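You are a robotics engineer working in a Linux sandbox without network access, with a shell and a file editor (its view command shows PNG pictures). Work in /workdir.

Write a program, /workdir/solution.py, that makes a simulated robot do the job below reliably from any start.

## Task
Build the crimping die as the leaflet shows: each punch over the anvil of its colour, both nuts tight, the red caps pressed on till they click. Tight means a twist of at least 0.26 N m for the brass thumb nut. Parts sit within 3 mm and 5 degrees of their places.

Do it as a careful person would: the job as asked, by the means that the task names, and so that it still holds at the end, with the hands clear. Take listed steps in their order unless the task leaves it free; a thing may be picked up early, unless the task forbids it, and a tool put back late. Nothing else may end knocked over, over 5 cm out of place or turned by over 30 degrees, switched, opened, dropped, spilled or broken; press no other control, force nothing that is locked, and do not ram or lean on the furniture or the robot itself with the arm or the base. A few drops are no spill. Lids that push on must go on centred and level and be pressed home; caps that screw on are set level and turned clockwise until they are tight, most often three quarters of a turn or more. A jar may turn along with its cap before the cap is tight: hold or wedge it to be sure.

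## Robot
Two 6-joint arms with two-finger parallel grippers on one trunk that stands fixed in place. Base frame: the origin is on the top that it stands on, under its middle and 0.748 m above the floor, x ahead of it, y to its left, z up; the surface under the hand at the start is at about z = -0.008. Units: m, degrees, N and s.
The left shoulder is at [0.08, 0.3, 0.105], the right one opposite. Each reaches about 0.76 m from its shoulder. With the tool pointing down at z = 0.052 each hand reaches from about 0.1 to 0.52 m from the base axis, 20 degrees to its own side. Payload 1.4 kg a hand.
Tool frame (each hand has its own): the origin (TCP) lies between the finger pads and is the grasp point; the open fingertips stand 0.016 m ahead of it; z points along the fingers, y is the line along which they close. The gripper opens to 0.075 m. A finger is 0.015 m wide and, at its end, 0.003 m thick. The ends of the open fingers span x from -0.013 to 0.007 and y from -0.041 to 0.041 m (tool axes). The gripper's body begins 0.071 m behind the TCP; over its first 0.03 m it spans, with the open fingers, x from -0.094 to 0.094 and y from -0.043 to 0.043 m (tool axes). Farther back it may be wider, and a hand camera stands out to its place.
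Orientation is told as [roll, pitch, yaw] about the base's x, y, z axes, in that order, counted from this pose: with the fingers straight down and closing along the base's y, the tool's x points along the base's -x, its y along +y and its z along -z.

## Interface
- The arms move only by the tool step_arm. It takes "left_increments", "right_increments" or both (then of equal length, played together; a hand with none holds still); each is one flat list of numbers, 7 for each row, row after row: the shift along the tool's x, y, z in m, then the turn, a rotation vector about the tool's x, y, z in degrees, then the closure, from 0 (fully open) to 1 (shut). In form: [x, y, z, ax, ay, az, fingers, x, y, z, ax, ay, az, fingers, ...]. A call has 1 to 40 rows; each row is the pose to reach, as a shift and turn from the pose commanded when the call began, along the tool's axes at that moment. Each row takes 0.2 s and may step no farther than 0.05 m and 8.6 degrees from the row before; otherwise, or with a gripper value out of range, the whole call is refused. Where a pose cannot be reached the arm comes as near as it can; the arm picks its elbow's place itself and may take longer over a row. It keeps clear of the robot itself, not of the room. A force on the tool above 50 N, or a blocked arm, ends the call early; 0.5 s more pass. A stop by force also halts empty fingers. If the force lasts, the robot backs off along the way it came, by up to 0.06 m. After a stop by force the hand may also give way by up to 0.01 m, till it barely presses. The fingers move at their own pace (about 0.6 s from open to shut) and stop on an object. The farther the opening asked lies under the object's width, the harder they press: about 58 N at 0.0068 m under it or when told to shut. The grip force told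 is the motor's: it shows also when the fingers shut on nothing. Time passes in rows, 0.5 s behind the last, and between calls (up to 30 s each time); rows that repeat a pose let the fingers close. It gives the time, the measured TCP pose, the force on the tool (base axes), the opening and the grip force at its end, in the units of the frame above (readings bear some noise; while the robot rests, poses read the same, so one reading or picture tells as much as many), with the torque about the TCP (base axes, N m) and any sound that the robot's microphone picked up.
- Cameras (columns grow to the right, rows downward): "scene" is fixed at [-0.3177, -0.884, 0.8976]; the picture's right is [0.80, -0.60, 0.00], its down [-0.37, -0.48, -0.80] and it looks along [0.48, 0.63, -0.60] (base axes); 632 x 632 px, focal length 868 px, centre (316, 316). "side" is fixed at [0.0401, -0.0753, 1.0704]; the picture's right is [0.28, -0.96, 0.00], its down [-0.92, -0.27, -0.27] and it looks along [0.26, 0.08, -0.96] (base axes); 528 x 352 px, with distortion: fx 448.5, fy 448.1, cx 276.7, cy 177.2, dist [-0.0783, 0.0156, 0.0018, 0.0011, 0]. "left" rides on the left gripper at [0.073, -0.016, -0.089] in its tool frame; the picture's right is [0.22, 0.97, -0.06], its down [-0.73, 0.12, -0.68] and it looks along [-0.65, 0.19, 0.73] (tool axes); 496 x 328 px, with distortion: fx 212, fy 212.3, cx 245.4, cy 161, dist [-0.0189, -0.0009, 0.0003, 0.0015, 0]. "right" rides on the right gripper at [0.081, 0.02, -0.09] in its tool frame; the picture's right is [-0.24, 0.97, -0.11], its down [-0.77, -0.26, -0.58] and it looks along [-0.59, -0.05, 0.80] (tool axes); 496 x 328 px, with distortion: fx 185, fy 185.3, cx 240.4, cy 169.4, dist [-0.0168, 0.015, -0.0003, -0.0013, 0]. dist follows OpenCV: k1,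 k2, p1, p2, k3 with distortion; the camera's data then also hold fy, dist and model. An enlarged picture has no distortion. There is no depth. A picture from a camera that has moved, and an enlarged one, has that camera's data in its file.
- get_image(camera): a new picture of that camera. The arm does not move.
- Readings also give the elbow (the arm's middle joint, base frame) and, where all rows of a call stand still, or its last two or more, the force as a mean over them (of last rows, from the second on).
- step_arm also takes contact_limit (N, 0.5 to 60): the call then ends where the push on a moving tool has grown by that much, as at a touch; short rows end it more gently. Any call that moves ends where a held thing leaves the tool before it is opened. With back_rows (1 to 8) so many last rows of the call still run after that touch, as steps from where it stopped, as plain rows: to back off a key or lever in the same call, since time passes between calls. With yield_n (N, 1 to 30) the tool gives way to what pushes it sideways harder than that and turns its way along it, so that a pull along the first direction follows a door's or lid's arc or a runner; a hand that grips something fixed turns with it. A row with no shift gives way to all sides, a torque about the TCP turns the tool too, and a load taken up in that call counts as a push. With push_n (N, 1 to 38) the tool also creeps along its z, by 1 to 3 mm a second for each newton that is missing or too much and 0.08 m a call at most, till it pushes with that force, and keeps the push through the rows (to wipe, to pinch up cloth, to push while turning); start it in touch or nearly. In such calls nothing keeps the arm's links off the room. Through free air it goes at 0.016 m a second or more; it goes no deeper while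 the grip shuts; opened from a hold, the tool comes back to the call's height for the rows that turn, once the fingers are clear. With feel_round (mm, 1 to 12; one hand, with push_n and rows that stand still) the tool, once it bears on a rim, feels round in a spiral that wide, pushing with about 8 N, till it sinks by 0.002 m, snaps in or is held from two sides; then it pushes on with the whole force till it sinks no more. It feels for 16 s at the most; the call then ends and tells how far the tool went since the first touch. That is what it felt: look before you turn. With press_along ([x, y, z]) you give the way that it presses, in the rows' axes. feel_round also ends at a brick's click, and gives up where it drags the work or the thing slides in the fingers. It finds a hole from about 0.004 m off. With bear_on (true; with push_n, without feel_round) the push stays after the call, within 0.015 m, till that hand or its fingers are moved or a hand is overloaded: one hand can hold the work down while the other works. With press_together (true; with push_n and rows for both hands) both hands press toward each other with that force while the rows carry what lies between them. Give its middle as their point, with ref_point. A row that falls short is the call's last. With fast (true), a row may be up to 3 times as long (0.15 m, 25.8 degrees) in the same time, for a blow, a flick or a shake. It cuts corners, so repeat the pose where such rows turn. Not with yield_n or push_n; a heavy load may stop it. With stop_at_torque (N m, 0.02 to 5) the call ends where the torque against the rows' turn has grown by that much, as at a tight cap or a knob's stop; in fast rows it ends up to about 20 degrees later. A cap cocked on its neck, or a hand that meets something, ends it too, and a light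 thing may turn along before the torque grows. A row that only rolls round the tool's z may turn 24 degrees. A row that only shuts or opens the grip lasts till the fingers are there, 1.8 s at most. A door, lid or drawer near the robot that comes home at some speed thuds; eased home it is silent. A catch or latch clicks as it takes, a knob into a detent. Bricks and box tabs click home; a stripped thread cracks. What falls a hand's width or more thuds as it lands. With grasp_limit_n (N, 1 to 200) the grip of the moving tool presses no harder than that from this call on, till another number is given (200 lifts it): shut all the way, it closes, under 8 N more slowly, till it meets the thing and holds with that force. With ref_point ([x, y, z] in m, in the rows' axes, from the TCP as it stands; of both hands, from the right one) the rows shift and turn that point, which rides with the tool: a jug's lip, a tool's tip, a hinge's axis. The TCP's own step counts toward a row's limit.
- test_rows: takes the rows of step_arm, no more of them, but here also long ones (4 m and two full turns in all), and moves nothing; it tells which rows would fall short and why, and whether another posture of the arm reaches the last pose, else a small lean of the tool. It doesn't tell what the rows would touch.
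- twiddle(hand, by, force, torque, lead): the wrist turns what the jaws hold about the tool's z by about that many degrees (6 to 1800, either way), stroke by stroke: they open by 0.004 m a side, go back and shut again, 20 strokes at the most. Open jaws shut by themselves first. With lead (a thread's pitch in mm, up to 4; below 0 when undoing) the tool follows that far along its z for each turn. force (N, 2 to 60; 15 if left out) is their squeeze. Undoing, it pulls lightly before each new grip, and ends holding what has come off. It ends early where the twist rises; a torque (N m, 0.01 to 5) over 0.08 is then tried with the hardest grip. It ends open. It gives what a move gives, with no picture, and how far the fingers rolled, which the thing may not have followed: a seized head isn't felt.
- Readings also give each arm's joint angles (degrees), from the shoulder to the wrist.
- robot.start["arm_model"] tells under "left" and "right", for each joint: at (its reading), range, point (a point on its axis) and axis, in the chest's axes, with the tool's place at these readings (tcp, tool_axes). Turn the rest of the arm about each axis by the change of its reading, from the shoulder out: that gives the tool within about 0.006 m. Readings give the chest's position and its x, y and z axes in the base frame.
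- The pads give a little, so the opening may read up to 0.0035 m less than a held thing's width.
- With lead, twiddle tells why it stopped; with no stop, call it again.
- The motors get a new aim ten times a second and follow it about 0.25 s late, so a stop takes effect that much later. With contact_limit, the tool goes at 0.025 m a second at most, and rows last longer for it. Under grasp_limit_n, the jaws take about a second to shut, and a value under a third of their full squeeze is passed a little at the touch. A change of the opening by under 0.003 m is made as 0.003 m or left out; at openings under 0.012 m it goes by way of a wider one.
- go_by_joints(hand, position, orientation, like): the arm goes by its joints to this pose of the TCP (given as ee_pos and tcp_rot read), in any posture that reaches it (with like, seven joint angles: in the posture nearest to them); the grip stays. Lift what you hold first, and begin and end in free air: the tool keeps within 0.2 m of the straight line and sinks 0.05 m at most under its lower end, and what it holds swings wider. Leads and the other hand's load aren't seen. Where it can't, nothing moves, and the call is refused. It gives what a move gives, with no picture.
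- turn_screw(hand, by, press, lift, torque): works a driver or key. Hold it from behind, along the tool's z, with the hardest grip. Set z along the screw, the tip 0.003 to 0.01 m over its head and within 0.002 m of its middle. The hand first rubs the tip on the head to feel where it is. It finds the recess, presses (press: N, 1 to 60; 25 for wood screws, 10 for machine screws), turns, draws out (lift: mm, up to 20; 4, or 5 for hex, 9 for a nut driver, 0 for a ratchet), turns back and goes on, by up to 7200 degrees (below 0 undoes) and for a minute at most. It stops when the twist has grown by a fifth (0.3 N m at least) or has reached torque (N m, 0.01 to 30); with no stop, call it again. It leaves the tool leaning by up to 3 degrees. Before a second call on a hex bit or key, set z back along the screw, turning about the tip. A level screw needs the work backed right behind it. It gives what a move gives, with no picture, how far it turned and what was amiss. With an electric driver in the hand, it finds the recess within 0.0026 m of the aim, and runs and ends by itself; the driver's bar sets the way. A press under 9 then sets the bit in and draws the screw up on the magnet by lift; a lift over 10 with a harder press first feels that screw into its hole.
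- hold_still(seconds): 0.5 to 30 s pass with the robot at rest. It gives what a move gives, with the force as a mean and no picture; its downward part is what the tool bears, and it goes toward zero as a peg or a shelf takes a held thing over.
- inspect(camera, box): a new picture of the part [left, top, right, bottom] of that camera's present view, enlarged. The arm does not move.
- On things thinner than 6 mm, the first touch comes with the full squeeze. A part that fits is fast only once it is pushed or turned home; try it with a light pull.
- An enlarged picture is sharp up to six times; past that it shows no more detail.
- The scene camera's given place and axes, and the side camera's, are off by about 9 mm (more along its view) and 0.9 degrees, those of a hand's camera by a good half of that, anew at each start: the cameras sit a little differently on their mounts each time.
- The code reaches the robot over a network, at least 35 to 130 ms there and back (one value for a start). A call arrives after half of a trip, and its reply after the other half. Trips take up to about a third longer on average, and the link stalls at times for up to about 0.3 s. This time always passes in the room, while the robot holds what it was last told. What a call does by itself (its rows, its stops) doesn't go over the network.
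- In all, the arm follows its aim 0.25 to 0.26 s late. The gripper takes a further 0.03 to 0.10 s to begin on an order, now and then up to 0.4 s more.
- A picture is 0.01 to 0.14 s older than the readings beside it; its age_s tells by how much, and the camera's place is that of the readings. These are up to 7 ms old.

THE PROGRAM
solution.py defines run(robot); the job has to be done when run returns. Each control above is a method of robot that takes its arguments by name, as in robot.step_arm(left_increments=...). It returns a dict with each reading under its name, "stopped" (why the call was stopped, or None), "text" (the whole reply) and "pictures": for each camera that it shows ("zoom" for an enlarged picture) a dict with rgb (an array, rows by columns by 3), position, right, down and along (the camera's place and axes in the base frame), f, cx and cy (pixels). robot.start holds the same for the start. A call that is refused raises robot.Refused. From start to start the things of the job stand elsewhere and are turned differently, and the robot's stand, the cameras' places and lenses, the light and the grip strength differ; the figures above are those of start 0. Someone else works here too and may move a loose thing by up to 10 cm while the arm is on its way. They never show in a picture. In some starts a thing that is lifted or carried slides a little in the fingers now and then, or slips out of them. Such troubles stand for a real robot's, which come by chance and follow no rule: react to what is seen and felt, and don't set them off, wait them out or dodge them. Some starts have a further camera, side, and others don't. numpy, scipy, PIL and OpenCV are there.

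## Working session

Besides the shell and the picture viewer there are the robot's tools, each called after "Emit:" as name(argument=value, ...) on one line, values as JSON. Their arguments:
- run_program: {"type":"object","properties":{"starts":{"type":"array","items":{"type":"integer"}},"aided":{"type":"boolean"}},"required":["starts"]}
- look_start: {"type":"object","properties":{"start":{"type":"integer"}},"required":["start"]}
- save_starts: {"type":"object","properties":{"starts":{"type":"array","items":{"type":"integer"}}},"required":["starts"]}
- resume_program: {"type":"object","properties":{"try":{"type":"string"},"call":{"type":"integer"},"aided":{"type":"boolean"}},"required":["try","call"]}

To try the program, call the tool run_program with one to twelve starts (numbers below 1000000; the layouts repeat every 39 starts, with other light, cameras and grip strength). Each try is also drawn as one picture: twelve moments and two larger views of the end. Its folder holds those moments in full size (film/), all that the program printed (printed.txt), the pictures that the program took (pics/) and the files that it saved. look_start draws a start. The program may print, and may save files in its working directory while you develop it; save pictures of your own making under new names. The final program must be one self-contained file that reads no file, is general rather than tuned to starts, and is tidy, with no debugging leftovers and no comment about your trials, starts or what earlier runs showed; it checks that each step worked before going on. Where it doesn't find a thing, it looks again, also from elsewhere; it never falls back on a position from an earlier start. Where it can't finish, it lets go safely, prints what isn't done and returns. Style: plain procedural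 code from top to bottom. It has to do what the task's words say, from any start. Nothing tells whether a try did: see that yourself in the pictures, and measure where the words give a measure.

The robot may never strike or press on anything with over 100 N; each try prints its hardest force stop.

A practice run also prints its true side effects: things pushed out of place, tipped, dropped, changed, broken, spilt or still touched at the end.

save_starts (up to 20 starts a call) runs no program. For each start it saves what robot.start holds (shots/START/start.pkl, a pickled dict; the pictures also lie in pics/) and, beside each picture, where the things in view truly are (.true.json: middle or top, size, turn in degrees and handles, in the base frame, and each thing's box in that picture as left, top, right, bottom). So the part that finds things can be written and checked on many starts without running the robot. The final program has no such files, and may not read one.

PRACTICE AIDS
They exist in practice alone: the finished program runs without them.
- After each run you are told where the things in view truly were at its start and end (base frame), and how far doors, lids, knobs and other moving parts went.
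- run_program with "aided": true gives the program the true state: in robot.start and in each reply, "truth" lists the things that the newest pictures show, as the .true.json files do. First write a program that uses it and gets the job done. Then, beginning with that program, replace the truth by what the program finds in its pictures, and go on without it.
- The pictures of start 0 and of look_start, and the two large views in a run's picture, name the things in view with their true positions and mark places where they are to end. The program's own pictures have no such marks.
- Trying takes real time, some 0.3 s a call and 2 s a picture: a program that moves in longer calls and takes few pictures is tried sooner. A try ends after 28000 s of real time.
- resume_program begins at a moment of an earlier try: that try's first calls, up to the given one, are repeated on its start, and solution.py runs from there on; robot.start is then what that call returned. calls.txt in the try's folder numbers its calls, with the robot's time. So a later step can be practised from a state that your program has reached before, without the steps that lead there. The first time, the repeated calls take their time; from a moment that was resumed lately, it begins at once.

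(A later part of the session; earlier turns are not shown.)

```bash
cd /workdir; cat src/i_assemble.py
```

```text
# ---------------------------------------------------------------- building the die

# For each kind: what it sits on, its seat there (y, z), the height at which it
# first touches, and how far from its middle the holes or corners that must meet lie.
SEATS = {"anvil": ("shoe", 0, 12, 20, 10), "guide": ("shoe", PIN_ROW, 20, 29, PIN), "collar": ("shoe", 0, 20, 100, 0),
         "spring": ("shoe", 0, 38, 100, 0), "plate": ("shoe", 0, 72, 100, PILLAR), "punch": ("plate", 0, -14.3, 16, 7),
         "bridge": ("plate", 0, 16, 42, STUD), "nut": ("plate", 0, 34, 42, 0), "cap": ("shoe", 0, 92, 100, 0)}
TIGHT = 0.26


def step(kind, x=0):
    base, y, z, entry, arm = SEATS[kind.split()[-1]]
    over_pillars = max(entry, 100 if base == "shoe" else 28)
    return SimpleNamespace(kind=kind, base=base, at=np.array([x, y, z]) * S.scale / 1000, arm=arm / 1000, thing=None,
                           depth=(entry - z) * S.scale / 1000, rise=(over_pillars - z) * S.scale / 1000 + HOVER)


def leaflet_steps():
    return [step("black anvil", -POCKET), step("gold anvil", POCKET), step("guide"),
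            step("collar", -PILLAR), step("collar", PILLAR), step("spring", -PILLAR), step("spring", PILLAR),
            step("plate"), step("black punch", -POCKET), step("gold punch", POCKET), step("bridge"),
            step("nut", -STUD), step("nut", STUD), step("cap", -PILLAR), step("cap", PILLAR)]


def base_of(job):
    return next(thing for thing in S.things if thing.kind == job.base)


def seat_of(job):
    return base_of(job).pose @ shift(*job.at)


def move_die(pose):
    """The shoe is found to be at this pose, and what is built on it goes along."""
    change = pose @ inv(S.shoe.pose)
    for thing in [S.shoe] + [job.thing for job in S.steps if job.thing]:
        thing.pose = change @ thing.pose


def search_die(hand):
    """Looks for the die, which is not where it was."""
    fits = []
    for _ in range(5):
        point = S.shoe.pose[:3, 3]
        if not fits and go_to_see(hand, point, postures_seeing(hand, point, 0.25, 0.45)):
            fits = rough_fits([wide_picture(hand)], "shoe")
    if fits:
        move_die(on_bench(fits[0].pose @ same_way(fits[0].pose, S.shoe.pose)))


def sight_die(hand):
    """Checks that the die is about where it was, and takes its place from this hand's view."""
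    fit = look_at(hand, S.shoe, 0.008, within([5, 5, 1.5], [0.4, 0.4, 3]))
    if fit.quality > 0.6:
        move_die(on_bench(fit.pose))
    return fit.quality > 0.6


def fit_plate(pic, plate):
    """The plate rides on the springs and rocks between the pillars, so the fit is begun from several poses."""
    fits = []
    for z in (0.0712, 0.0728):
        for rock in np.radians([-1.5, 0, 1.5]):
            plate.pose = S.shoe.pose @ shift(z=z * S.scale) @ turn(0, rock)
            fits.append(fit_thing(pic, plate, 0, within([0.6, 0.4, 1], [1, 0.4, 0.4])))
    return max(fits, key=lambda fit: fit.quality)


def measure_seat(hand, job):
    """Finds the mouth of the seat closely, as this hand sees it from where it is now."""
    move_die(on_bench(S.shoe.pose))
    fit = look_at(hand, S.shoe, 0.002, within(1.5, 0.4))
    if fit.quality < 0.6:
        return False
    move_die(fit.pose)
    base, mouth = base_of(job), shift(*job.at) @ shift(z=job.depth)
    if base is not S.shoe:
        fit = fit_plate(fit.pic, base)
        base.pose = fit.pose
    pic = picture_of(hand, apply(fit.pose @ mouth, np.outer([-1, 1], [job.arm, 0, 0])), 0.018)
    if pic:
        fit = fit_thing(pic, base, 0, inv(inv(fit.info) + inv(within(0.2, 0.03))))
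    if base is S.shoe:
        move_die(fit.pose)
    else:
        base.pose = S.shoe.pose @ unvec(vec(inv(S.shoe.pose) @ fit.pose @ mouth) * [1, 1, 1, 0, 0, 1]) @ inv(mouth)
    return True


def height_over(job, thing):
    return (inv(seat_of(job)) @ pose_of(thing))[2, 3]


def hover(hand, job):
    """Brings the held part over its seat. Gives the turn on the seat in which it is to go, or None."""
    for _ in range(4):
        tool, gap = inv(S.in_hand[hand]), opening(hand) + SPARE_TO_LEAVE
        seat, cost = easiest(hand, likenesses(job.kind, seat_of(job)), tool, job.rise, gap, obstacles(hand))
        way_round, qs = inv(seat_of(job)) @ seat, descent(hand, seat @ tool, job.rise)[:, 0]
        if cost == np.inf or not holding(hand):
            return None
        if admitted(hand, qs, gap) and travel(hand, qs[0]):
            if not sight_die(hand):
                search_die(hand)
            elif measure_held(hand):
                above = up(seat_of(job) @ way_round, np.array([job.rise, job.depth + HOVER]))
                if through(hand, above @ inv(S.in_hand[hand]), 0.012):
                    return way_round
        back_out(hand, job)
    return None


def back_out(hand, job):
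    """Lifts the held part straight off its seat, if it is on or over it."""
    x, y, z = (inv(seat_of(job)) @ pose_of(S.held[hand]))[:3, 3]
    if np.hypot(x, y) < 0.02 and z < job.rise - 0.004:
        push(hand, 0)
        move_by(hand, job.rise - z)


def insert(hand, job):
    """Brings the held part home on its seat and lets go of it there."""
    for _ in range(3):
        way_round = hover(hand, job)
        if way_round is None:
            return False
        if measure_held(hand) and measure_seat(hand, job):
            if enter(hand, job, seat_of(job) @ way_round @ shift(z=job.depth)) or not holding(hand):
                let_go(hand, job.rise - height_over(job, S.held[hand]) + 0.004)
                return True
        back_out(hand, job)
    return False


def seated(hand, job, thing):
    """Looks whether the part sits in its place; if it doesn't seem to, again from elsewhere."""
    top = np.array([0, 0, SHAPES[job.kind].size[2]])
    for again in (False, True, True):
        point = apply(seat_of(job), top)
        if again and not (go_to_see(hand, point, postures_seeing(hand, point, 0.17, 0.3))
                          and sight_die(hand) and measure_seat(hand, job)):
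            search_die(hand)
            continue
        thing.pose = seat_of(job) @ shift(z=0.005 * (job.kind == "nut"))
        fit = look_at(hand, thing, 0.002, within(2, 2))
        if fit.quality > 0.4 and norm(apply(fit.pose - thing.pose, top)) < 0.004 and tilt_of(fit.pose) < np.radians(6):
            thing.pose = seat_of(job)
            return True
    return False


def enter(hand, job, mouth):
    """Dabs the held part down on the mouth of its seat, aiming anew each time, till it sinks in and goes home."""
    hold, depth = S.in_hand[hand], {"cap": 0.001, "nut": 0.0018}.get(job.kind, 0.0025)
    lead = vec(inv(tool_now(hand) @ hold) @ tool_aimed(hand) @ hold)
    for n in range(18):
        trial = n < 2
        aside = 0.0004 * np.sqrt(max(n - 4, 0)) * np.array([np.cos(2.4 * n), np.sin(2.4 * n)])
        aims = mouth @ shift(*aside, np.array([0.011, 0.004] if trial else [0.007, -0.0045]))
        if not (holding(hand) and through(hand, aims @ unvec(lead) @ inv(hold))):
            return False
        miss = vec(inv(tool_now(hand) @ hold) @ aims[1])
        centred = n > 5 and norm(miss[:2] - aside) < 0.0006
        if not trial and miss[2] + 0.0045 > depth * (0.35 if centred else 1):
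            if job.kind in ("cap", "nut"):
                return press_on(hand) if job.kind == "cap" else start_nut(hand, job)
            left = slide_home(hand, job)
            if left < max(job.depth - 0.007, 0.003):
                return left < 0.003
        lead += miss * (0.75 - 0.25 * n if trial else np.array([0.5, 0.5, 0, 0, 0, 0.5]))
    return False


def push(hand, newtons):
    """Bears straight down on what the hand touches, by leading each joint as its stiffness asks."""
    q = joints_now(hand)
    q = q - jacobian(hand, q)[2] * newtons / STIFFNESS
    return play(hand, links(hand, joint_line(hand, joints_aimed(hand), q, 0.004, 1.5))[3])


def slide_home(hand, job):
    """Lowers the held part as far as it follows a light push, rocking it where it binds. Gives the height that is left."""
    thing, down, stride = S.held[hand], -seat_of(job)[:3, 2], 0.004
    left = aimed = height_over(job, thing)
    rocks = list(np.radians([3, -6, 9, -12, 6]))
    while left > 0.0015:
        stride, before = min(stride, left + 0.002), left
        if left - aimed < 0.008:
            aim, aimed = shift(*down * stride) @ tool_aimed(hand), aimed - stride
        elif rocks and 0.003 < left < job.depth - 0.007:
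            aim = tool_aimed(hand) @ PADS @ turn(1, rocks.pop(0)) @ inv(PADS)
        else:
            break
        if not glide(hand, aim, 0.004):
            break
        left = height_over(job, thing)
        stride = min(3 * stride, 0.018) if before - left > stride - 0.002 else 0.003
    return left


def press_on(hand):
    """Presses the held cap harder and harder till it is heard to click."""
    for newtons in (4, 8, 12, 16, 20, 24, 28, 32, 36, 40):
        push(hand, newtons)
        if "heard: snap" in S.reading["text"]:
            break
    clicked = "heard: snap" in S.reading["text"]
    push(hand, 0)
    return clicked


def start_nut(hand, job):
    """Gives the held nut its first part of a turn on the stud."""
    seat = seat_of(job)
    tools = seat @ turn(2, -np.radians(np.arange(0, 181, 7.5))) @ inv(seat) @ tool_aimed(hand)
    qs = joints_for(hand, tools)
    good = (joint_room(qs) > 3) & (joint_room(joints_for(hand, up(tools, 0.026))) > 0)
    good &= clearance(hand, qs, obstacles(hand), opening(hand) + SPARE_TO_LEAVE) > 0.002
    return follow(hand, tools[:max(1, np.argmin(np.r_[good, False]))])


def plan_strokes(nut):
    """The hand and the clockwise row of tool poses that turn the nut farthest in one grip."""
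    options, count = [], 48
    for hand in SIDE:
        blocks = obstacles(hand, [nut], parked=True)
        for grip in grips_of("nut"):
            tools = nut.pose @ turn(2, -np.arange(count) * 2 * np.pi / count) @ grip.tool
            qs = joints_for(hand, tools)
            good = (joint_room(qs) > 3) & (joint_room(joints_for(hand, up(tools, 0.026))) > 0) & unbarred(hand, qs, 0.1)
            good[good] = clearance(hand, qs[good], blocks, grip.width + SPARE_TO_TURN) > 0.002 if good.any() else []
            joined = good & np.roll(good, -1) & (norm(np.roll(qs, -1, 0) - qs, axis=1) < 0.5)
            for first in np.flatnonzero(joined & ~np.roll(joined, 1)):
                length = np.argmin(np.roll(joined, -first))
                options.append((length / (1 + 0.1 * grip.cost), hand, np.roll(tools, -first, 0)[:length + 1]))
    return max(options, key=lambda option: option[0])[1:] if options else (None, None)


def twist(hand):
    """The clockwise torque of the wrist, by how far it lags behind its command."""
    return STIFFNESS[5] * (joints_now(hand) - joints_aimed(hand))[5]


def tighten(job):
    """Runs the nut down its stud stroke by stroke, then draws it tight."""
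    nut, wide = job.thing, grips_of("nut")[0].width + SPARE_TO_TURN
    hand, stroke = plan_strokes(nut)
    if hand is None or not (admitted(hand, joints_for(hand, np.array([up(stroke[0], 0.026), *stroke[::2]])), wide)
                            and park(OTHER[hand])):
        return False
    stroke = inv(nut.pose) @ stroke
    S.closure[hand] = closure_for(wide)
    if not travel(hand, joints_for(hand, up(nut.pose @ stroke[0], 0.026))):
        return False
    if not (sight_die(hand) and measure_seat(hand, job)):
        search_die(hand)
        return False
    stroke = seat_of(job) @ shift(z=0.001) @ stroke
    tight = close_in(hand, up(stroke[0], np.array([0.021, 0.006, 0])))
    stroke = up(stroke, (tool_aimed(hand) - stroke[0])[2, 3])
    tight = tight and run_down(hand, stroke, wide) and draw_tight(hand, stroke, wide)
    push(hand, 0)
    set_fingers(hand, wide)
    lift_off(hand, 0.026)
    return tight


def run_down(hand, stroke, wide):
    """Turns the nut, taking a new grip after each stroke, till it resists."""
    for _ in range(9 * 48 // (len(stroke) - 1)):
        set_fingers(hand, 0)
        if opening(hand) < 0.5 * wide:
            return False
        if not follow(hand, stroke[1:], stop_at_torque=0.15) or twist(hand) > 0.3:
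            return True
        if not (set_fingers(hand, wide) and follow(hand, stroke[-2::-1])):
            return False
    return False


def draw_tight(hand, stroke, wide):
    """Turns on in small steps till the twist is well over what is asked, or the fingers slip round."""
    k = norm(vec(inv(stroke) @ tool_now(hand))[:, 3:], axis=1).argmin()
    set_fingers(hand, wide)
    if not (through(hand, stroke[k::-1], 0.02) and glide(hand, stroke[1])):
        return False
    idle, twists = np.clip(twist(hand), 0.03, 0.15), [0, 0]
    set_fingers(hand, 0)
    for pose in np.vstack([tool_line(a, b, 1, 2.6) for a, b in zip(stroke[1:13], stroke[2:14])]):
        if min(twists[-2:]) > 2 * TIGHT or not follow(hand, [pose]):
            break
        twists.append(twist(hand) - idle)
    return sorted(twists)[-2] > 1.25 * TIGHT
```

```bash
cd /workdir; cat src/d_motion.py src/h_handle.py
```

```text
# ---------------------------------------------------------------- keeping clear

PARKED = 0.8
OVER_PARTS, OVER_ALL = 0.05, 0.135


def upright_block(x, y, hx, hy, height, rounding=0.0):
    return shift(x, y, height / 2), np.array([hx, hy, height / 2]), rounding


def robot_blocks():
    """The robot's mast and the feet of its arms, as (pose, half size, rounding)."""
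    blocks = [upright_block(0, 0, 0.062, 0.062, 0.065, 0.062), upright_block(0, 0, 0.05, 0.05, 0.12, 0.05),
              (shift(-0.11, 0, 0.39) @ turn(1, -0.36), np.array([0.034, 0.034, 0.32]), 0.034)]
    for hand in SIDE:
        x, y = (mount(hand, S.errors[hand]) @ foot(hand))[:2, 3]
        blocks += [upright_block(x, y, 0.046, 0.101, 0.01), upright_block(x, y, 0.042, 0.102, 0.072, 0.01),
                   (shift(x, y, 0.112), np.array([0.063, 0.063, 0.04]), 0.063)]
    return blocks


def blocks_of(thing):
    return [(thing.pose @ shift(*T[:3, 3] * (S.scale - 1)) @ T, half * S.scale, rounding * S.scale)
            for T, half, rounding in SHAPES[thing.kind].blocks]


def obstacles(hand, but=(), parked=False):
    """All that this hand has to keep clear of, with the other arm as it stands or parked."""
    blocks = robot_blocks() + S.room
    for thing in S.things:
        if not any(thing is other for other in (*but, *S.held.values())):
            blocks += blocks_of(thing)
    other = OTHER[hand]
    q = folded(SIDE[other] * PARKED) if parked else joints_aimed(other)
    centres, radii = arm_balls(other, q[None], opening(other))
    blocks += [(shift(*c), np.full(3, r + 0.015), r + 0.015) for c, r in zip(centres[0], radii) if r > 0.017]
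    return blocks + [(true_tool(other, q) @ shift(-0.04, 0, -0.035), np.array([0.07, 0.08, 0.07]), 0.03)]


@lru_cache(maxsize=None)
def gripper_balls(gap_mm):
    """Balls (x, y, z, radius) that cover the fingers and the gripper's body."""
    balls = []
    for z in (15.5, 11, 6, 0, -6, -12, -20, -28, -38, -48, -58):
        back, thick = np.interp(z, [-58, -44, 16], [-94, -61, -5]), np.interp(z, [-58, -12, 16], [25, 7.5, 3])
        for x in np.linspace(6.5, back, int((6.5 - back) / (7 if z > -15 else 12)) + 2):
            balls += [(x, g * (gap_mm / 2 + y), z, 0) for g in (-1, 1) for y in (0, thick)]
    balls += [(x, y, -77, 15) for x in np.linspace(-82, -5, 6) for y in np.linspace(-32, 32, 5)]
    balls += [(-44, 0, z, 33) for z in (-108, -138, -166)] + [(-78, 0, -102, 16)]
    return np.array(balls) / 1000


def arm_balls(hand, qs, gap):
    """Centres and radii of the balls that cover an arm, for each of the postures qs."""
    shoulder, elbow, wrist, tool = true_links(hand, qs)
    camera = apply(lens(hand), np.array([0, 0, -0.013]))
    balls = np.vstack([gripper_balls(round(gap * 1000)), np.r_[camera, 0.019],
                       np.linspace([0, 0, -0.115, 0.009], np.r_[camera, 0.009], 6)])
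    parts, radii = [apply(tool, balls[:, :3])], [balls[:, 3]]
    parts.append(apply(wrist, np.array([[0, 0, 0], [0.06, 0, -WRIST]])))
    radii.append([0.048, 0.043])
    for a, b, shares in ((wrist, elbow, (0.2, 0.4, 0.6, 0.8, 1)), (shoulder, elbow, (0.75, 0.52, 0.3))):
        parts.append(np.stack([a[:, :3, 3] + t * (b - a)[:, :3, 3] for t in shares], 1))
        radii.append([0.05] * len(shares))
    return np.concatenate(parts, 1), np.concatenate(radii)


def distance_to(blocks, points, radii, most=0.03):
    """For each row of points, the least gap between its balls and the blocks, up to most."""
    gaps = np.full(len(points), most)
    low, high = (points - radii[:, None]).min(1) - most, (points + radii[:, None]).max(1) + most
    for T, half, rounding in blocks:
        span = abs(T[:3, :3]) @ half
        near = np.flatnonzero(((low < T[:3, 3] + span) & (high > T[:3, 3] - span)).all(1))
        if len(near):
            d = abs((points[near] - T[:3, 3]) @ T[:3, :3]) - half + [rounding, rounding, 0]
            across = np.hypot(np.maximum(d[..., 0], 0), np.maximum(d[..., 1], 0)) - rounding
            across += np.minimum(np.maximum(d[..., 0], d[..., 1]), 0)
            gap = np.hypot(np.maximum(across, 0), np.maximum(d[..., 2], 0))
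            gap += np.minimum(np.maximum(across, d[..., 2]), 0)
            gaps[near] = np.minimum(gaps[near], (gap - radii).min(1))
    return gaps


def clearance(hand, qs, blocks, gap, load=None):
    """The least gap between the arm, with the points of its load, and the blocks, the bench or its own upper arm."""
    points, radii = arm_balls(hand, qs, gap)
    to_itself = norm(points[:, -48:-10, None] - points[:, None, -4:], axis=3).min(2) - radii[-48:-10] - 0.042
    points, radii = points[:, :-3], radii[:-3]
    if load is not None:
        points = np.concatenate([points, apply(true_tool(hand, qs), load)], 1)
        radii = np.r_[radii, np.zeros(len(load))]
    return np.min([distance_to(blocks, points, radii), (points[..., 2] - radii).min(1), to_itself.min(1)], 0)


def admitted(hand, qs, gap):
    """Whether the robot's own guard lets the arm go through these postures. Where it doesn't is barred from plans."""
    points, radii = arm_balls(hand, qs, 0.075)
    if distance_to(robot_blocks(), points[:, :-3], radii[:-3]).min() >= 0.03 or not park(OTHER[hand]):
        return True
    way, short = find_way(hand, joints_aimed(hand), qs[0], gap, OVER_PARTS), [0]
    if way is not None:
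        way = way[::len(way) // (40 - len(qs)) + 1]
        rows = rows_to(hand, links(hand, np.vstack([way, qs]))[3], closure_for(gap))
        for before, row in zip(rows, rows[1:]):
            if norm(row[3:6] - before[3:6]) > 180:
                row[3:6] -= 360 * unit(row[3:6])
        text = S.robot.test_rows(**{hand + "_increments": rows.ravel().tolist()})["text"]
        short = [max(int(row) - len(way) - 1, 0) for row in re.findall(r"\d+", text.split("(")[0])]
    S.barred[hand] += list(qs[short[:1]])
    return not short


def unbarred(hand, qs, margin):
    return np.all([abs(qs - q).max(-1) > margin for q in S.barred[hand]], 0)


def load_of(hand):
    """Points of the held part in the tool's frame."""
    thing = S.held[hand]
    return None if thing is None else apply(S.in_hand[hand], SHAPES[thing.kind].points[::6] * S.scale)


# ---------------------------------------------------------------- moving

def closure_for(gap):
    return float(np.clip(1 - gap / 0.075, 0, 1))


def rows_to(hand, aims, closure):
    rows = vec(inv(S.aim[hand]) @ aims)
    return np.c_[rows[:, :3], np.degrees(rows[:, 3:]), np.full(len(rows), closure)]


def play(hand, aims, **options):
    """Moves through tool poses as the robot reads them. False if the robot stopped on the way."""
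    aims = np.array(aims)
    while len(aims):
        rows = rows_to(hand, aims[:40], S.closure[hand])
        n = int(np.argmax(np.r_[norm(rows[:, 3:6], axis=1) > 150, True]))
        S.reading = S.robot.step_arm(**{hand + "_increments": rows[:n].ravel().tolist()}, **options)
        S.aim[hand], aims = aims[n - 1], aims[n:]
        if S.reading["stopped"] or "out of reach" in S.reading["text"]:
            take_aim(hand)
            return False
    return True


def take_aim(hand):
    """Makes the pose where the tool stands the commanded one."""
    S.aim[hand] = read_tool(hand)
    try:
        S.reading = S.robot.go_by_joints(hand=hand, position=list(S.reading[hand + "_ee_pos"]),
                                         orientation=list(S.reading[hand + "_tcp_rot"]))
        S.adrift.discard(hand)
    except S.robot.Refused:
        S.adrift.add(hand)


def joint_line(hand, q0, q1, step=0.04, angle=7.5):
    """Postures from q0 to q1, no more than a row's shift and turn apart."""
    fine = links(hand, np.linspace(q0, q1, 21))[3]
    rate = vec(inv(fine[:-1]) @ fine[1:]) * 20
    n = int(max(norm(rate[:, :3], axis=1).max() / step, np.degrees(norm(rate[:, 3:], axis=1).max()) / angle)) + 1
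    return np.linspace(q0, q1, n + 1)[1:]


def tool_line(A, B, step, angle=6.0):
    """Tool poses on the straight way from A to B."""
    way = vec(inv(A) @ B)
    n = int(max(norm(way[:3]) / step, np.degrees(norm(way[3:])) / angle)) + 1
    return A @ unvec(np.linspace(0, 1, n + 1)[1:, None] * way)


def follow(hand, poses, **options):
    """Moves the true tool through these poses."""
    qs = joints_for(hand, np.array(poses))
    if joint_room(qs).min() < -3:
        return False
    return play(hand, links(hand, np.clip(qs, JOINT_LOW, JOINT_HIGH))[3], **options)


def glide(hand, T, step=0.012, **options):
    return follow(hand, tool_line(tool_aimed(hand), T, step), **options)


def up(T, by):
    return shift(z=by) @ T


def move_by(hand, dz, step=0.006):
    return glide(hand, up(tool_aimed(hand), dz), step)


def set_fingers(hand, gap):
    S.closure[hand] = closure_for(gap)
    return play(hand, [S.aim[hand]] * 2)


def raised(hand, q, by):
    """The posture that has the tool higher, leaning outward as far as that needs."""
    higher = joints_for(hand, shift(z=by) @ true_tool(hand, q))
    if higher[2] < JOINT_LOW[2]:
        higher = q - [0, by / 0.45, 0, 0, 0, 0]
    return np.clip(higher, JOINT_LOW + 0.02, JOINT_HIGH - 0.02)


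def folded(swing, roll=0.0):
    return np.r_[swing, np.radians([-22, 92, 76, 0]), roll]


def find_way(hand, q0, q1, gap, height):
    """Postures that lead from q0 to q1 clear of everything, or None. Ways are grown from both ends till two meet.
    As things may have been moved, they rise steeply from their ends and stay above height."""
    ends, load = np.array([q0, q1]), load_of(hand)
    blocks, slab = obstacles(hand), [(shift(z=height - 1), np.array([2, 2, 1.0]), 0.0)]
    room_at_ends, over_at_ends = (clearance(hand, ends, these, gap, load) for these in (blocks, slab))
    places = links(hand, ends)[3][:, :2, 3]

    def free(a, b):
        fine = joint_line(hand, a, b, 0.01, 3)
        room = np.minimum(0.014, (room_at_ends + 0.04 * norm(fine[:, None] - ends, axis=2)).min(1) - 0.001)
        aside = norm(links(hand, fine)[3][:, None, :2, 3] - places, axis=2)
        over = np.minimum(0, (over_at_ends + aside).min(1) - 0.025)
        return all((clearance(hand, fine[part], these, gap, load) >= wanted[part]).all()
                   for these, wanted, part in ((slab, over, np.s_[::-3]), (blocks, room, np.s_[::-6]), (blocks, room, np.s_[:])))

    def length(stops):
        return sum(len(joint_line(hand, a, b, 0.01, 3)) + 1 for a, b in zip(stops, stops[1:]))

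    trees, tried = [[[q0]], [[q1]]], set()
    for n in range(-1, 40):
        for tree, q in zip(trees, ends) if n >= 0 else ():
            way = tree[-1] if n < 6 else tree[S.random.integers(len(tree))]
            if n < 6:
                new = ([raised(hand, q, by) for by in (0.025, 0.05, 0.09, 0.14)] + [folded(q[0], q[5]), folded(0)])[n]
            else:
                new = way[-1] + S.random.normal(0, 0.5, 6) * S.random.uniform(0.1, 1) * [1, 0.6, 0.6, 0.6, 0.3, 1]
            if joint_room(new) > 0 and free(way[-1], new):
                tree.append([q, new] if free(q, new) else way + [new])
        routes = {(i, j): a + b[::-1] for i, a in enumerate(trees[0]) for j, b in enumerate(trees[1])}
        for i, j in sorted(set(routes) - tried, key=lambda key: length(routes[key]))[:12]:
            stops = routes[i, j]
            if free(trees[0][i][-1], trees[1][j][-1]):
                return np.vstack([joint_line(hand, a, b) for a, b in zip(stops, stops[1:])])
        tried = set(routes)
    return None


def travel(hand, q):
    """Goes to the posture q round whatever is in the way, and over all that may lie about on the bench."""
    for height in (OVER_ALL, OVER_PARTS):
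        way = find_way(hand, joints_aimed(hand), q, max(opening(hand), 0.075 * (1 - S.closure[hand])), height)
        if way is not None:
            break
    else:
        return False
    last = way[-2] if len(way) > 1 else joints_aimed(hand)
    arrived = play(hand, links(hand, np.vstack([way[:-1], q + 0.3 * (last - q), q]))[3])
    if arrived and hand in S.adrift:
        take_aim(hand)
        return play(hand, links(hand, joint_line(hand, joints_aimed(hand), q))[3])
    return arrived


def park(hand):
    """Folds the arm out of the other's way."""
    q = folded(SIDE[hand] * PARKED)
    return abs(joints_aimed(hand) - q).max() < 0.01 or any(travel(hand, q) for _ in range(3))


# ---------------------------------------------------------------- taking and setting down

def lead_now(hand):
    """How far the command stands off the tool, in the tool's frame."""
    return vec(inv(tool_now(hand)) @ tool_aimed(hand))


def close_in(hand, poses):
    """Goes through the tool poses one by one, correcting the command by the readings."""
    lead = 0.6 * lead_now(hand)
    for pose in poses:
        if not glide(hand, pose @ unvec(lead), 0.006):
            return False
        lead += 0.5 * vec(inv(tool_now(hand)) @ pose)
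    return True


def through(hand, poses, step=0.004):
    stops = [tool_aimed(hand), *poses]
    return follow(hand, np.vstack([tool_line(a, b, step) for a, b in zip(stops, stops[1:])]))


def take(plan):
    """Picks the thing up. False if it is not where it was, or does not stay in the fingers."""
    hand, thing, grip = plan.hand, plan.thing, plan.grip
    thing.pose = plan.start
    over = min(corners_of(thing)[:, 2].max() + HOVER - (plan.start @ grip.reach @ shift(z=0.016))[2, 3], 0.035)
    S.closure[hand] = closure_for(grip.width + SPARE_TO_TAKE)
    if not (park(OTHER[hand]) and travel(hand, joints_for(hand, up(thing.pose @ grip.reach, LIFT)))):
        return False
    for doubt, heights in ((0.008, [over]), (0.003, [over - 0.007, 0.005, 0])):
        fit = look_at(hand, thing, doubt, lying(thing.rest, (5, 5, 1.2), (0.4, 0.4, 4)))
        if fit.quality < 0.45 or fit.shown < 0.7:
            return False
        thing.pose = on_bench(fit.pose, thing.rest)
        if not close_in(hand, up(fit.pose @ grip.reach, np.array(heights))):
            return False
    set_fingers(hand, grip.width + 0.004)
    set_fingers(hand, 0)
    if not grip.width - 0.005 < opening(hand) < grip.width + 0.002:
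        return False
    S.held[hand], S.grip[hand], S.in_hand[hand] = thing, grip, inv(tool_now(hand)) @ fit.pose
    measure_held(hand)
    return move_by(hand, LIFT, 0.009)


def holding(hand):
    return S.held[hand] is not None and opening(hand) > 0.003


def measure_held(hand):
    """Finds how the held part sits. The pads keep it centred and square, but it can slide and swivel between them.
    A slight swivel is hard to see, so it is not carried over from one look to the next."""
    pads = S.grip[hand].tool @ PADS
    slip = vec(inv(PADS) @ S.in_hand[hand] @ pads)
    S.in_hand[hand] = PADS @ unvec(slip * [1, 0, 1, 0, abs(slip[4]) > np.radians(5), 0]) @ inv(pads)
    arm = lever(inv(PADS) @ S.in_hand[hand])
    for doubt, slide, swivel, enough in ((0.003, 1.5, 2, 0.55), (0.01, 6, 12, 0.45)):
        fit = look_at(hand, S.held[hand], doubt, arm.T @ within([slide, 0.2, slide], [0.5, swivel, 0.5]) @ arm)
        if fit.quality > enough and holding(hand):
            S.in_hand[hand] = inv(tool_now(hand)) @ fit.pose
            return True
    return False


def lift_off(hand, rise):
    """Draws the open hand straight up."""
    top = up(tool_aimed(hand), rise)
    return any(glide(hand, top, 0.01) for _ in range(2))


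def let_go(hand, rise):
    thing = S.held[hand]
    thing.pose, S.held[hand] = pose_of(thing), None
    set_fingers(hand, max(opening(hand), S.grip[hand].width - 0.001) + SPARE_TO_LEAVE + 0.001)
    return lift_off(hand, rise)


def looks_bare(hand, point):
    """Whether the bench round a point is bare, as far as the fingers and the held part let it be seen."""
    pic, thing = wide_picture(hand), S.held[hand]
    own = silhouette(pic, SHAPES[thing.kind], inv(eye(pic)) @ pose_of(thing) @ scaled(S.scale))
    spot = silhouette(pic, shape([cone(25, 25, 0, 1)], step=50), inv(eye(pic)) @ shift(*point[:2]))
    seen = hues(pic)[spot > morph(own, cv2.MORPH_DILATE, 15)]
    return np.isin(seen, (GREEN, COIL)).sum() >= 0.85 * (seen != UNSEEN).sum()


def set_down(hand, spots):
    """Leaves the held part on the bench, in the easiest pose of the first of these spots that is free."""
    thing, blocks = S.held[hand], obstacles(hand)
    for spot in spots:
        goal, cost = easiest(hand, spot, inv(S.in_hand[hand]), LIFT, opening(hand) + SPARE_TO_LEAVE, blocks)
        if cost == np.inf or not holding(hand):
            continue
        q = joints_for(hand, up(goal, LIFT) @ inv(S.in_hand[hand]))
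        if travel(hand, raised(hand, q, OVER_ALL - LIFT)) and looks_bare(hand, goal[:3, 3]) and travel(hand, q):
            measure_held(hand)
            close_in(hand, up(goal, np.array([0.012, 0.004])) @ inv(S.in_hand[hand]))
            move_by(hand, -0.007, 0.003)
            let_go(hand, LIFT + 0.003)
            thing.rest = S.grip[hand].rest
            thing.pose = on_bench(thing.pose, thing.rest)
            return True
    return False
```

```bash
cd /workdir; cat src/b_shapes.py src/g_plan.py
```

```text
# ---------------------------------------------------------------- shapes

def rect(hx, hy, z, x=0, y=0):
    return np.array([[x - hx, y - hy, z], [x + hx, y - hy, z], [x + hx, y + hy, z], [x - hx, y + hy, z]], float)


def ring(r, z, x=0, y=0):
    a = np.arange(32) * np.pi / 16
    return np.stack([x + 1.003 * r * np.cos(a), y + 1.003 * r * np.sin(a), np.full(32, float(z))], 1)


def box(hx, hy, z0, z1, x=0, y=0, ends=(1, 1)):
    return rect(hx, hy, z0, x, y), rect(hx, hy, z1, x, y), ends


def cone(r0, r1, z0, z1, x=0, y=0, ends=(1, 1)):
    return ring(r0, z0, x, y), ring(r1, z1, x, y), ends


def post(r, z0, z1, chamfer, x=0, y=0):
    return [cone(r, r, z0, z1 - chamfer, x, y), cone(r, r - chamfer, z1 - chamfer, z1, x, y, (0, 1))]


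def both(make):
    return make(-1) + make(1)


def shape(solids, rims=(), step=1.0, wire=0.0):
    """Edge samples, hull planes and collision blocks of convex solids with holes' rims.

    A solid is its lower and upper polygon and whether each shows as an edge.
    With wire, the rims are the middle lines of wire of that radius.
    """
    edges, hulls, blocks = [], [], []
    up = np.array([0, 0, 1.0])
    for low, high, ends in solids:
        low2, high2 = np.roll(low, -1, 0), np.roll(high, -1, 0)
        side = unit(np.cross(high2 - low, high - low2))
        corners, normals = np.vstack([low, high]) / 1000, np.vstack([side, up, -up])
        hulls.append(np.c_[normals, (corners @ normals.T).max(0)])
        half = np.ptp(corners, axis=0) / 2
        blocks.append((shift(*corners.min(0) + half), half, half[0] * (len(low) > 4)))
        for i in range(len(low)):
            edges += [(low[i], low2[i], side[i], -up, True, 0)] * ends[0]
            edges += [(high[i], high2[i], side[i], up, True, 0)] * ends[1]
            edges += [(low[i], high[i], side[i], side[i - 1], len(low) == 4, 0)]
    for rim in rims:
        out = up if rim[0, 2] > 1 else -up
        edges += [(a, b, out, out, True, w) for w in sorted({wire, -wire}) for a, b in zip(rim, np.roll(rim, -1, 0))]
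    a, b, n1, n2, sharp, thick = (np.array(column) for column in zip(*edges))
    count = np.maximum(1, np.round(norm(b - a, axis=1) / step)).astype(int)
    k = np.repeat(np.arange(len(count)), count)
    t = np.concatenate([(np.arange(n) + 0.5) / n for n in count])
    corners = [np.vstack(solid[:2]) / 1000 for solid in solids]
    lowest, highest = np.vstack(corners).min(0), np.vstack(corners).max(0)
    return SimpleNamespace(
        points=(a[k] + (b - a)[k] * t[:, None]) / 1000, steps=((b - a) / count[:, None])[k] / 1000,
        n1=n1[k], n2=n2[k], sharp=sharp[k], wire=thick[k] / 1000, hulls=hulls, blocks=blocks,
        corners=corners, rims=[rim / 1000 for rim in rims], middle=(lowest + highest) / 2,
        size=highest - lowest, radius=norm(np.vstack(corners) - (lowest + highest) / 2, axis=1).max())


def anvil(blade):
    return shape([(rect(6.5, 9.5, 0), rect(7.95, 10.97, 1.5), (1, 0)), box(7.95, 10.97, 1.5, 22.1),
                  (rect(7.95, 10.97, 22.1), rect(blade, 6.97, 28.15), (0, 1)), box(blade, 6.97, 28.15, 31.95, ends=(0, 1))])


def punch(tip):
    return shape([(rect(tip, 5.5, 0.15), rect(4.93, 6.96, 8.1), (1, 0)), box(4.93, 6.96, 8.1, 30.45, ends=(0, 0)),
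                  box(7.9, 10.85, 30.45, 40.85)])


PILLAR, POCKET, STUD, PIN, PIN_ROW = 68, 14, 36, 24, -34
PINS = both(lambda g: post(2.48, 20, 29, 1, g * PIN, PIN_ROW))
SHAPES = {
    "shoe": shape([box(89.7, 47.78, 0.35, 19.7)] + PINS + both(lambda g: post(7.97, 20, 100, 2, g * PILLAR)),
                  both(lambda g: [rect(8.9, 11.85, 19.7, g * POCKET)]), 2),
    "black anvil": anvil(1.45),
    "gold anvil": anvil(2.52),
    "guide": shape([box(31.95, 6.97, 0.4, 13.95)] + both(lambda g: [box(1.1, 6.95, 13.95, 17.9, g * x) for x in (9.5, 18.5)]),
                   both(lambda g: [ring(3.13, z, g * PIN) for z in (0.4, 13.95)])),
    "collar": shape([cone(13, 13, 0.45, 17.5)], [ring(8.55, 17.5)]),
    "spring": shape([cone(13.3, 13.3, 4, 28, ends=(0, 0))], [ring(11.15, 31.6), ring(11.15, 2.4)], wire=2.24),
    "plate": shape([box(83.83, 19.8, 0.35, 15.7)] + both(lambda g: post(2.95, 16, 42, 1, g * STUD)),
                   both(lambda g: [ring(8.7, 15.7, g * PILLAR), rect(5.6, 7.57, 15.7, g * POCKET)]), 1.5),
    "black punch": punch(2.9),
    "gold punch": punch(3.95),
    "bridge": shape([box(45.9, 13.9, 12.1, 17.85), cone(4, 4, 18, 24, ends=(0, 0)), cone(9, 9, 24.2, 27.6)]
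                    + both(lambda g: [box(9.9, 13.9, 0.3, 12.1, g * STUD, ends=(1, 0))]),
                    both(lambda g: [ring(3.65, 17.85, g * STUD)])),
    "nut": shape([cone(6.5, 6.5, 0, 6.5, ends=(1, 0)), cone(12.2, 12.2, 6.5, 17.6)], [ring(3.47, 17.6), ring(3.47, 0)]),
    "cap": shape(post(12, 0.35, 14, 2), [ring(8.3, 0.35)]),
    "block": shape([box(42, 26, 0, 38)], step=2),
}
SHAPES["spring"].blocks = [(shift(z=0.017), np.array([0.0134, 0.0134, 0.017]), 0.0134)]


ROUND = ("collar", "spring", "nut", "cap")


@lru_cache(maxsize=None)
def rests_of(kind):
    """The poses in which a thing can lie on the bench with its middle over the origin, upright first."""
    form, rests = SHAPES[kind], [np.eye(4)]
    faces = ConvexHull(np.vstack(form.corners)).equations
    downs = [(0, -1, 0)] + [(-1, 0, 0)] * (kind not in ROUND + ("plate", "bridge"))
    for down in [] if kind == "shoe" else downs + [(0, 0, 1)] * (kind not in ("collar", "spring") and "anvil" not in kind):
        face = faces[np.argmax(faces[:, :3] @ down / -(faces @ np.r_[form.middle, 1]))]
        axis = np.cross(face[:3], [0, 0, -1]) + [1e-6, 0, 0]
        rest = shift(z=-face[3]) @ unvec(np.r_[0, 0, 0, unit(axis) * np.arccos(np.clip(-face[2], -1, 1))])
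        rests.append(shift(*-apply(rest, form.middle)[:2]) @ rest)
    return rests


@lru_cache(maxsize=None)
def fingers(gap_mm):
    """The two fingers in the tool's frame; only their outlines show."""
    solids = []
    for g in (-1, 1):
        cuts = [rect((6.05 - back) / 2, (outer - inner) / 2, z, (6.05 + back) / 2, g * (gap_mm + outer + inner) / 2)
                for z, back, inner, outer in ((-59.2, -70.2, 3.7, 27.5), (-12, -29.7, 0.7, 7.7), (14.8, -5.9, -0.17, 2.9))]
        solids += [(cuts[0], cuts[1], (0, 0)), (cuts[1], cuts[2], (0, 1))]
    both_fingers = shape(solids)
    both_fingers.sharp[:] = False
    return both_fingers


# ---------------------------------------------------------------- choosing hand and grip

# For each kind: the height of the fingertips, and the ways across it as (turn in degrees, width).
GRIPS = {"black anvil": (11.5, [(0, 22), (90, 16)]), "gold anvil": (11.5, [(0, 22), (90, 16)]),
         "black punch": (33, [(0, 22), (90, 16)]), "gold punch": (33, [(0, 22), (90, 16)]),
         "guide": (3.5, [(0, 14), (90, 64)]), "collar": (5, [(90, 26)]), "spring": (14, [(90, 27)]),
         "plate": (3.5, [(0, 40)]), "bridge": (5, [(0, 28)]), "nut": (4, [(90, 24)]), "cap": (3.5, [(90, 24)])}
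SPARE_TO_TAKE, SPARE_TO_TURN, SPARE_TO_LEAVE = 0.013, 0.011, 0.006
HOVER, LIFT = 0.012, 0.052
PADS = shift(z=0.009)


def pads_at(point, azimuth, lean):
    """The tool's pose when the middle of its pads is at the point."""
    return shift(*point) @ turn(2, azimuth) @ DOWN @ turn(1, -lean) @ inv(PADS)


def grips_of(kind, skews=(0,)):
    """The ways to hold an upright part: the tool's pose in its frame, as it reaches for it and as it holds it,
    its width, a cost and how it is left to rest. With a skew, one finger reaches so many millimetres deeper."""
    tips, ways = GRIPS[kind]
    grips = []
    for (azimuth, width), lean, skew in product(ways, np.radians([-36, -28, -20, -10, 0, 7, 14, 21, 28, 35, 43]), skews):
        height = max(tips * S.scale, 3 + abs(skew) * (0.5 + 9 / width)) + 7 * np.cos(lean) + 7 * abs(np.sin(lean))
        tool = pads_at([0, 0, height / 1000], np.radians(azimuth), lean)
        cost = (lean / 0.35) ** 2 + (width > 50) + abs(skew) + 3 * (kind == "nut" and lean != 0)
        grips.append(SimpleNamespace(tool=tool, reach=tool @ PADS @ turn(0, skew / width) @ inv(PADS),
                                     width=width * S.scale / 1000, rest=np.eye(4), cost=cost))
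    return grips


def fallen_grips(thing, righting):
    """The ways to hold a part that has fallen over, and to leave it as it lies or turned toward upright."""
    (tips, ways), form, rest, grips = GRIPS[thing.kind], SHAPES[thing.kind], thing.rest, []
    waist = np.maximum(apply(rest, np.array([0, 0, max(tips + 3, 13) * S.scale / 1000])), [-1, -1, 0.0125])
    # A part that lies quite flat has a wide base, and settles on it from a slant.
    swing = righting * (tilt_of(rest) if tilt_of(rest) < np.radians(85) else np.radians(78))
    for azimuth, width in ways:
        for across in np.outer([1, -1], (rest @ turn(2, np.radians(azimuth)))[:3, 1]):
            axis = unit(across * [1, 1, 0]) * np.copysign(1, np.cross(across, rest[:3, 2])[2])
            after = unvec(np.r_[0, 0, 0, axis * swing]) @ rest
            lowest = apply(after, np.vstack(form.corners) * S.scale)[:, 2].min()
            after = shift(*-apply(after, form.middle * S.scale)[:2], -lowest) @ after
            if abs(across[2]) > 0.2 or apply(after, form.middle)[2] > 0.028:
                continue
            for lean in np.radians([-38, -35, -32, 38, 41, 44] if righting else [-20, 0, 15, 30]):
                tool = inv(rest) @ pads_at(waist, np.arctan2(-across[0], across[1]), lean)
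                grips.append(SimpleNamespace(tool=tool, reach=tool, width=width * S.scale / 1000, rest=after,
                                             cost=(lean / 0.35) ** 2))
    return grips


def likenesses(kind, pose):
    """The poses, turned about the upright, in which a part is the same as at this one."""
    n = 1 if abs(pose[2, 2]) < 0.9 else 24 if kind in ROUND else 2
    return pose @ turn(2, np.arange(n) * 2 * np.pi / n)


def descent(hand, tools, rise):
    return joints_for(hand, shift(z=np.r_[np.linspace(rise, 0.015, 4), 0.007, 0])[:, None] @ tools)


def easiest(hand, poses, tool, rise, gap, blocks):
    """The pose of a part to which the tool, so placed on it, comes straight down by rise most easily,
    and how awkward that is; infinite if there is none. A part that is held already gets less margin."""
    qs, slack = descent(hand, poses @ tool, rise), S.held[hand] is not None
    room, cost = joint_room(qs).min(0), np.full(len(poses), np.inf)
    ok = (room > (-1 if slack else 0.5)) & np.all(unbarred(hand, qs, 0.05 if slack else 0.1), 0)
    if ok.any():
        gaps = clearance(hand, qs[:, ok].reshape(-1, 6), blocks, min(gap, 0.075)).reshape(len(qs), -1)
        awkward = ((np.maximum(0.012 - gaps, 0) / 0.009) ** 2).sum(0) + (np.maximum(7 - room[ok], 0) / 4) ** 2
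        cost[ok] = np.where(gaps.min(0) > (-0.002 if slack else 0.001), awkward + 0.1 * qs[-1, ok, 5] ** 2, np.inf)
    return poses[cost.argmin()], cost.min()


def plan_move(thing, grips, starts, goals, rise=LIFT):
    """The cheapest hand and grip that take the thing at one of the starts and leave it at one of the goals, or None."""
    blocks = {hand: obstacles(hand, [thing], parked=True) for hand in SIDE}
    for _ in range(40):
        plan, least = None, np.inf
        for grip, hand in product(sorted(grips, key=lambda grip: grip.cost), SIDE):
            if grip.cost >= least:
                break
            taking, leaving = (grip.reach, LIFT, grip.width + SPARE_TO_TAKE), (grip.tool, rise, grip.width + SPARE_TO_LEAVE)
            start, first = easiest(hand, starts, *taking, blocks[hand])
            if grip.cost + first < least:
                goal, second = easiest(hand, goals @ grip.rest, *leaving, blocks[hand])
                if grip.cost + first + second < least:
                    least, ends = grip.cost + first + second, ((start, *taking), (goal, *leaving))
                    plan = SimpleNamespace(thing=thing, hand=hand, grip=grip, start=start, goal=goal, cost=least)
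        if plan is None or all(admitted(plan.hand, descent(plan.hand, pose @ tool, by)[:, 0], gap)
                               for pose, tool, by, gap in ends):
            return plan
    return None


def plan_seating(thing, pose, job):
    kind = thing.kind
    return plan_move(thing, grips_of(kind), likenesses(kind, pose), likenesses(kind, seat_of(job)), job.rise)


def free_spots(thing, near):
    """Places for the thing on the bare bench, each as its likenesses, the roomier and nearer ones first."""
    blocks = robot_blocks() + S.room + [block for other in S.things if other is not thing for block in blocks_of(other)]
    poses = np.vstack([flat(*S.spots.T[:2], yaw) for yaw in np.radians([0] if thing.kind in ROUND else [0, 45, 90, 135])])
    points = SHAPES[thing.kind].points[::20]
    room = distance_to(blocks, apply(poses, points), np.zeros(len(points)), 0.045)
    order = np.argsort(norm(poses[:, :2, 3] - near, axis=1) - 5 * room + S.random.uniform(0, 0.12, len(poses)))
    return [likenesses(thing.kind, pose) for pose in poses[order[room[order] > 0.015][:60]]]


def plan_stopover(thing, job):
    """A move to a place on the bench from where the thing can be brought to its seat, or None."""
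    for spot in free_spots(thing, [0.3, 0.25 * (thing.pose + seat_of(job))[1, 3]])[:25]:
        plan = plan_move(thing, grips_of(thing.kind, (0, -2, 2, -4.2, 4.2)), likenesses(thing.kind, thing.pose), spot)
        if plan and plan_seating(thing, plan.goal, job):
            return plan
    return None


def plan_righting(thing):
    """A move that turns a fallen thing toward upright, else one that lays it where that can be done, or None."""
    starts, spots = likenesses(thing.kind, thing.pose), free_spots(thing, [0.3, 0.5 * thing.pose[1, 3]])
    for spot in spots:
        plan = plan_move(thing, fallen_grips(thing, True), starts, spot)
        if plan:
            return plan
    for spot in spots:
        then = plan_move(thing, fallen_grips(thing, True), spot @ thing.rest, spot)
        plan = then and plan_move(thing, fallen_grips(thing, False), starts, then.start[None] @ inv(thing.rest))
        if plan:
            return plan
    return None
```

Emit:
resume_program(try="041_start23", call=812, aided=true)

```text
start 23: the program ran to its end; ended at 1035 s after 2 calls; force stops 0; side effects: the hand isn't clear of die nut0; die nut1 was turned back after it was tightened; picture: runs/043_start23/film.png
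truly, at the start (base frame, m): die shoe middle [0.328, -0.111, 0.046], turned 103.0 degrees; black anvil middle [0.361, 0.183, 0.014], turned 164.0 degrees; black punch middle [0.167, -0.351, 0.018], turned 86.0 degrees; gold anvil middle [0.172, 0.13, 0.014], turned 49.0 degrees; gold punch middle [0.422, 0.019, 0.018], turned -95.0 degrees; white terminal guide middle [0.317, -0.309, 0.007], turned -28.0 degrees; stop collar middle [0.238, -0.138, 0.007], turned -46.0 degrees; green die spring middle [0.063, 0.126, 0.015], turned 24.0 degrees; stop collar middle [0.388, -0.563, 0.007], turned 168.0 degrees; green die spring middle [0.216, 0.031, 0.015], turned -33.0 degrees; blue punch plate middle [0.421, -0.123, 0.018], turned -74.0 degrees; clamp bridge middle [0.298, 0.015, 0.012], turned 26.0 degrees; brass thumb nut middle [0.337, -0.4, 0.007], turned -69.0 degrees; red pillar cap middle [0.522, -0.437, 0.005], turned 104.0 degrees; brass thumb nut middle [0.162, 0.032, 0.007], turned 107.0 degrees; red pillar cap middle [0.302, 0.107, 0.005], turned -21.0 degrees
truly, at the end (base frame, m): die shoe middle [0.328, -0.111, 0.046], turned 103.0 degrees; black anvil middle [0.331, -0.125, 0.025], turned 103.0 degrees; gold anvil middle [0.325, -0.098, 0.025], turned 103.0 degrees; white terminal guide middle [0.36, -0.104, 0.026], turned 103.0 degrees; green die spring middle [0.314, -0.048, 0.051], turned 153.0 degrees; stop collar middle [0.313, -0.048, 0.026], turned -129.0 degrees; blue punch plate middle [0.328, -0.112, 0.087], turned -77.0 degrees; clamp bridge middle [0.329, -0.112, 0.095], turned 102.0 degrees; brass thumb nut middle [0.32, -0.078, 0.108], turned 2.0 degrees; red pillar cap middle [0.522, -0.437, 0.005], turned 104.0 degrees; brass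 thumb nut middle [0.336, -0.145, 0.108], turned 90.0 degrees; red pillar cap middle [0.302, 0.107, 0.005], turned -21.0 degrees; leaflet middle [0.629, -0.153, 0.14], turned -84.0 degrees; wooden punch block middle [0.458, -0.367, 0.017], turned -128.0 degrees
[([0.32, -0.078, 0.108], 2.0), ([0.336, -0.145, 0.108], 90.0)]
[([0.32, -0.078, 0.108], 2.0), ([0.336, -0.145, 0.108], 90.0)]
```

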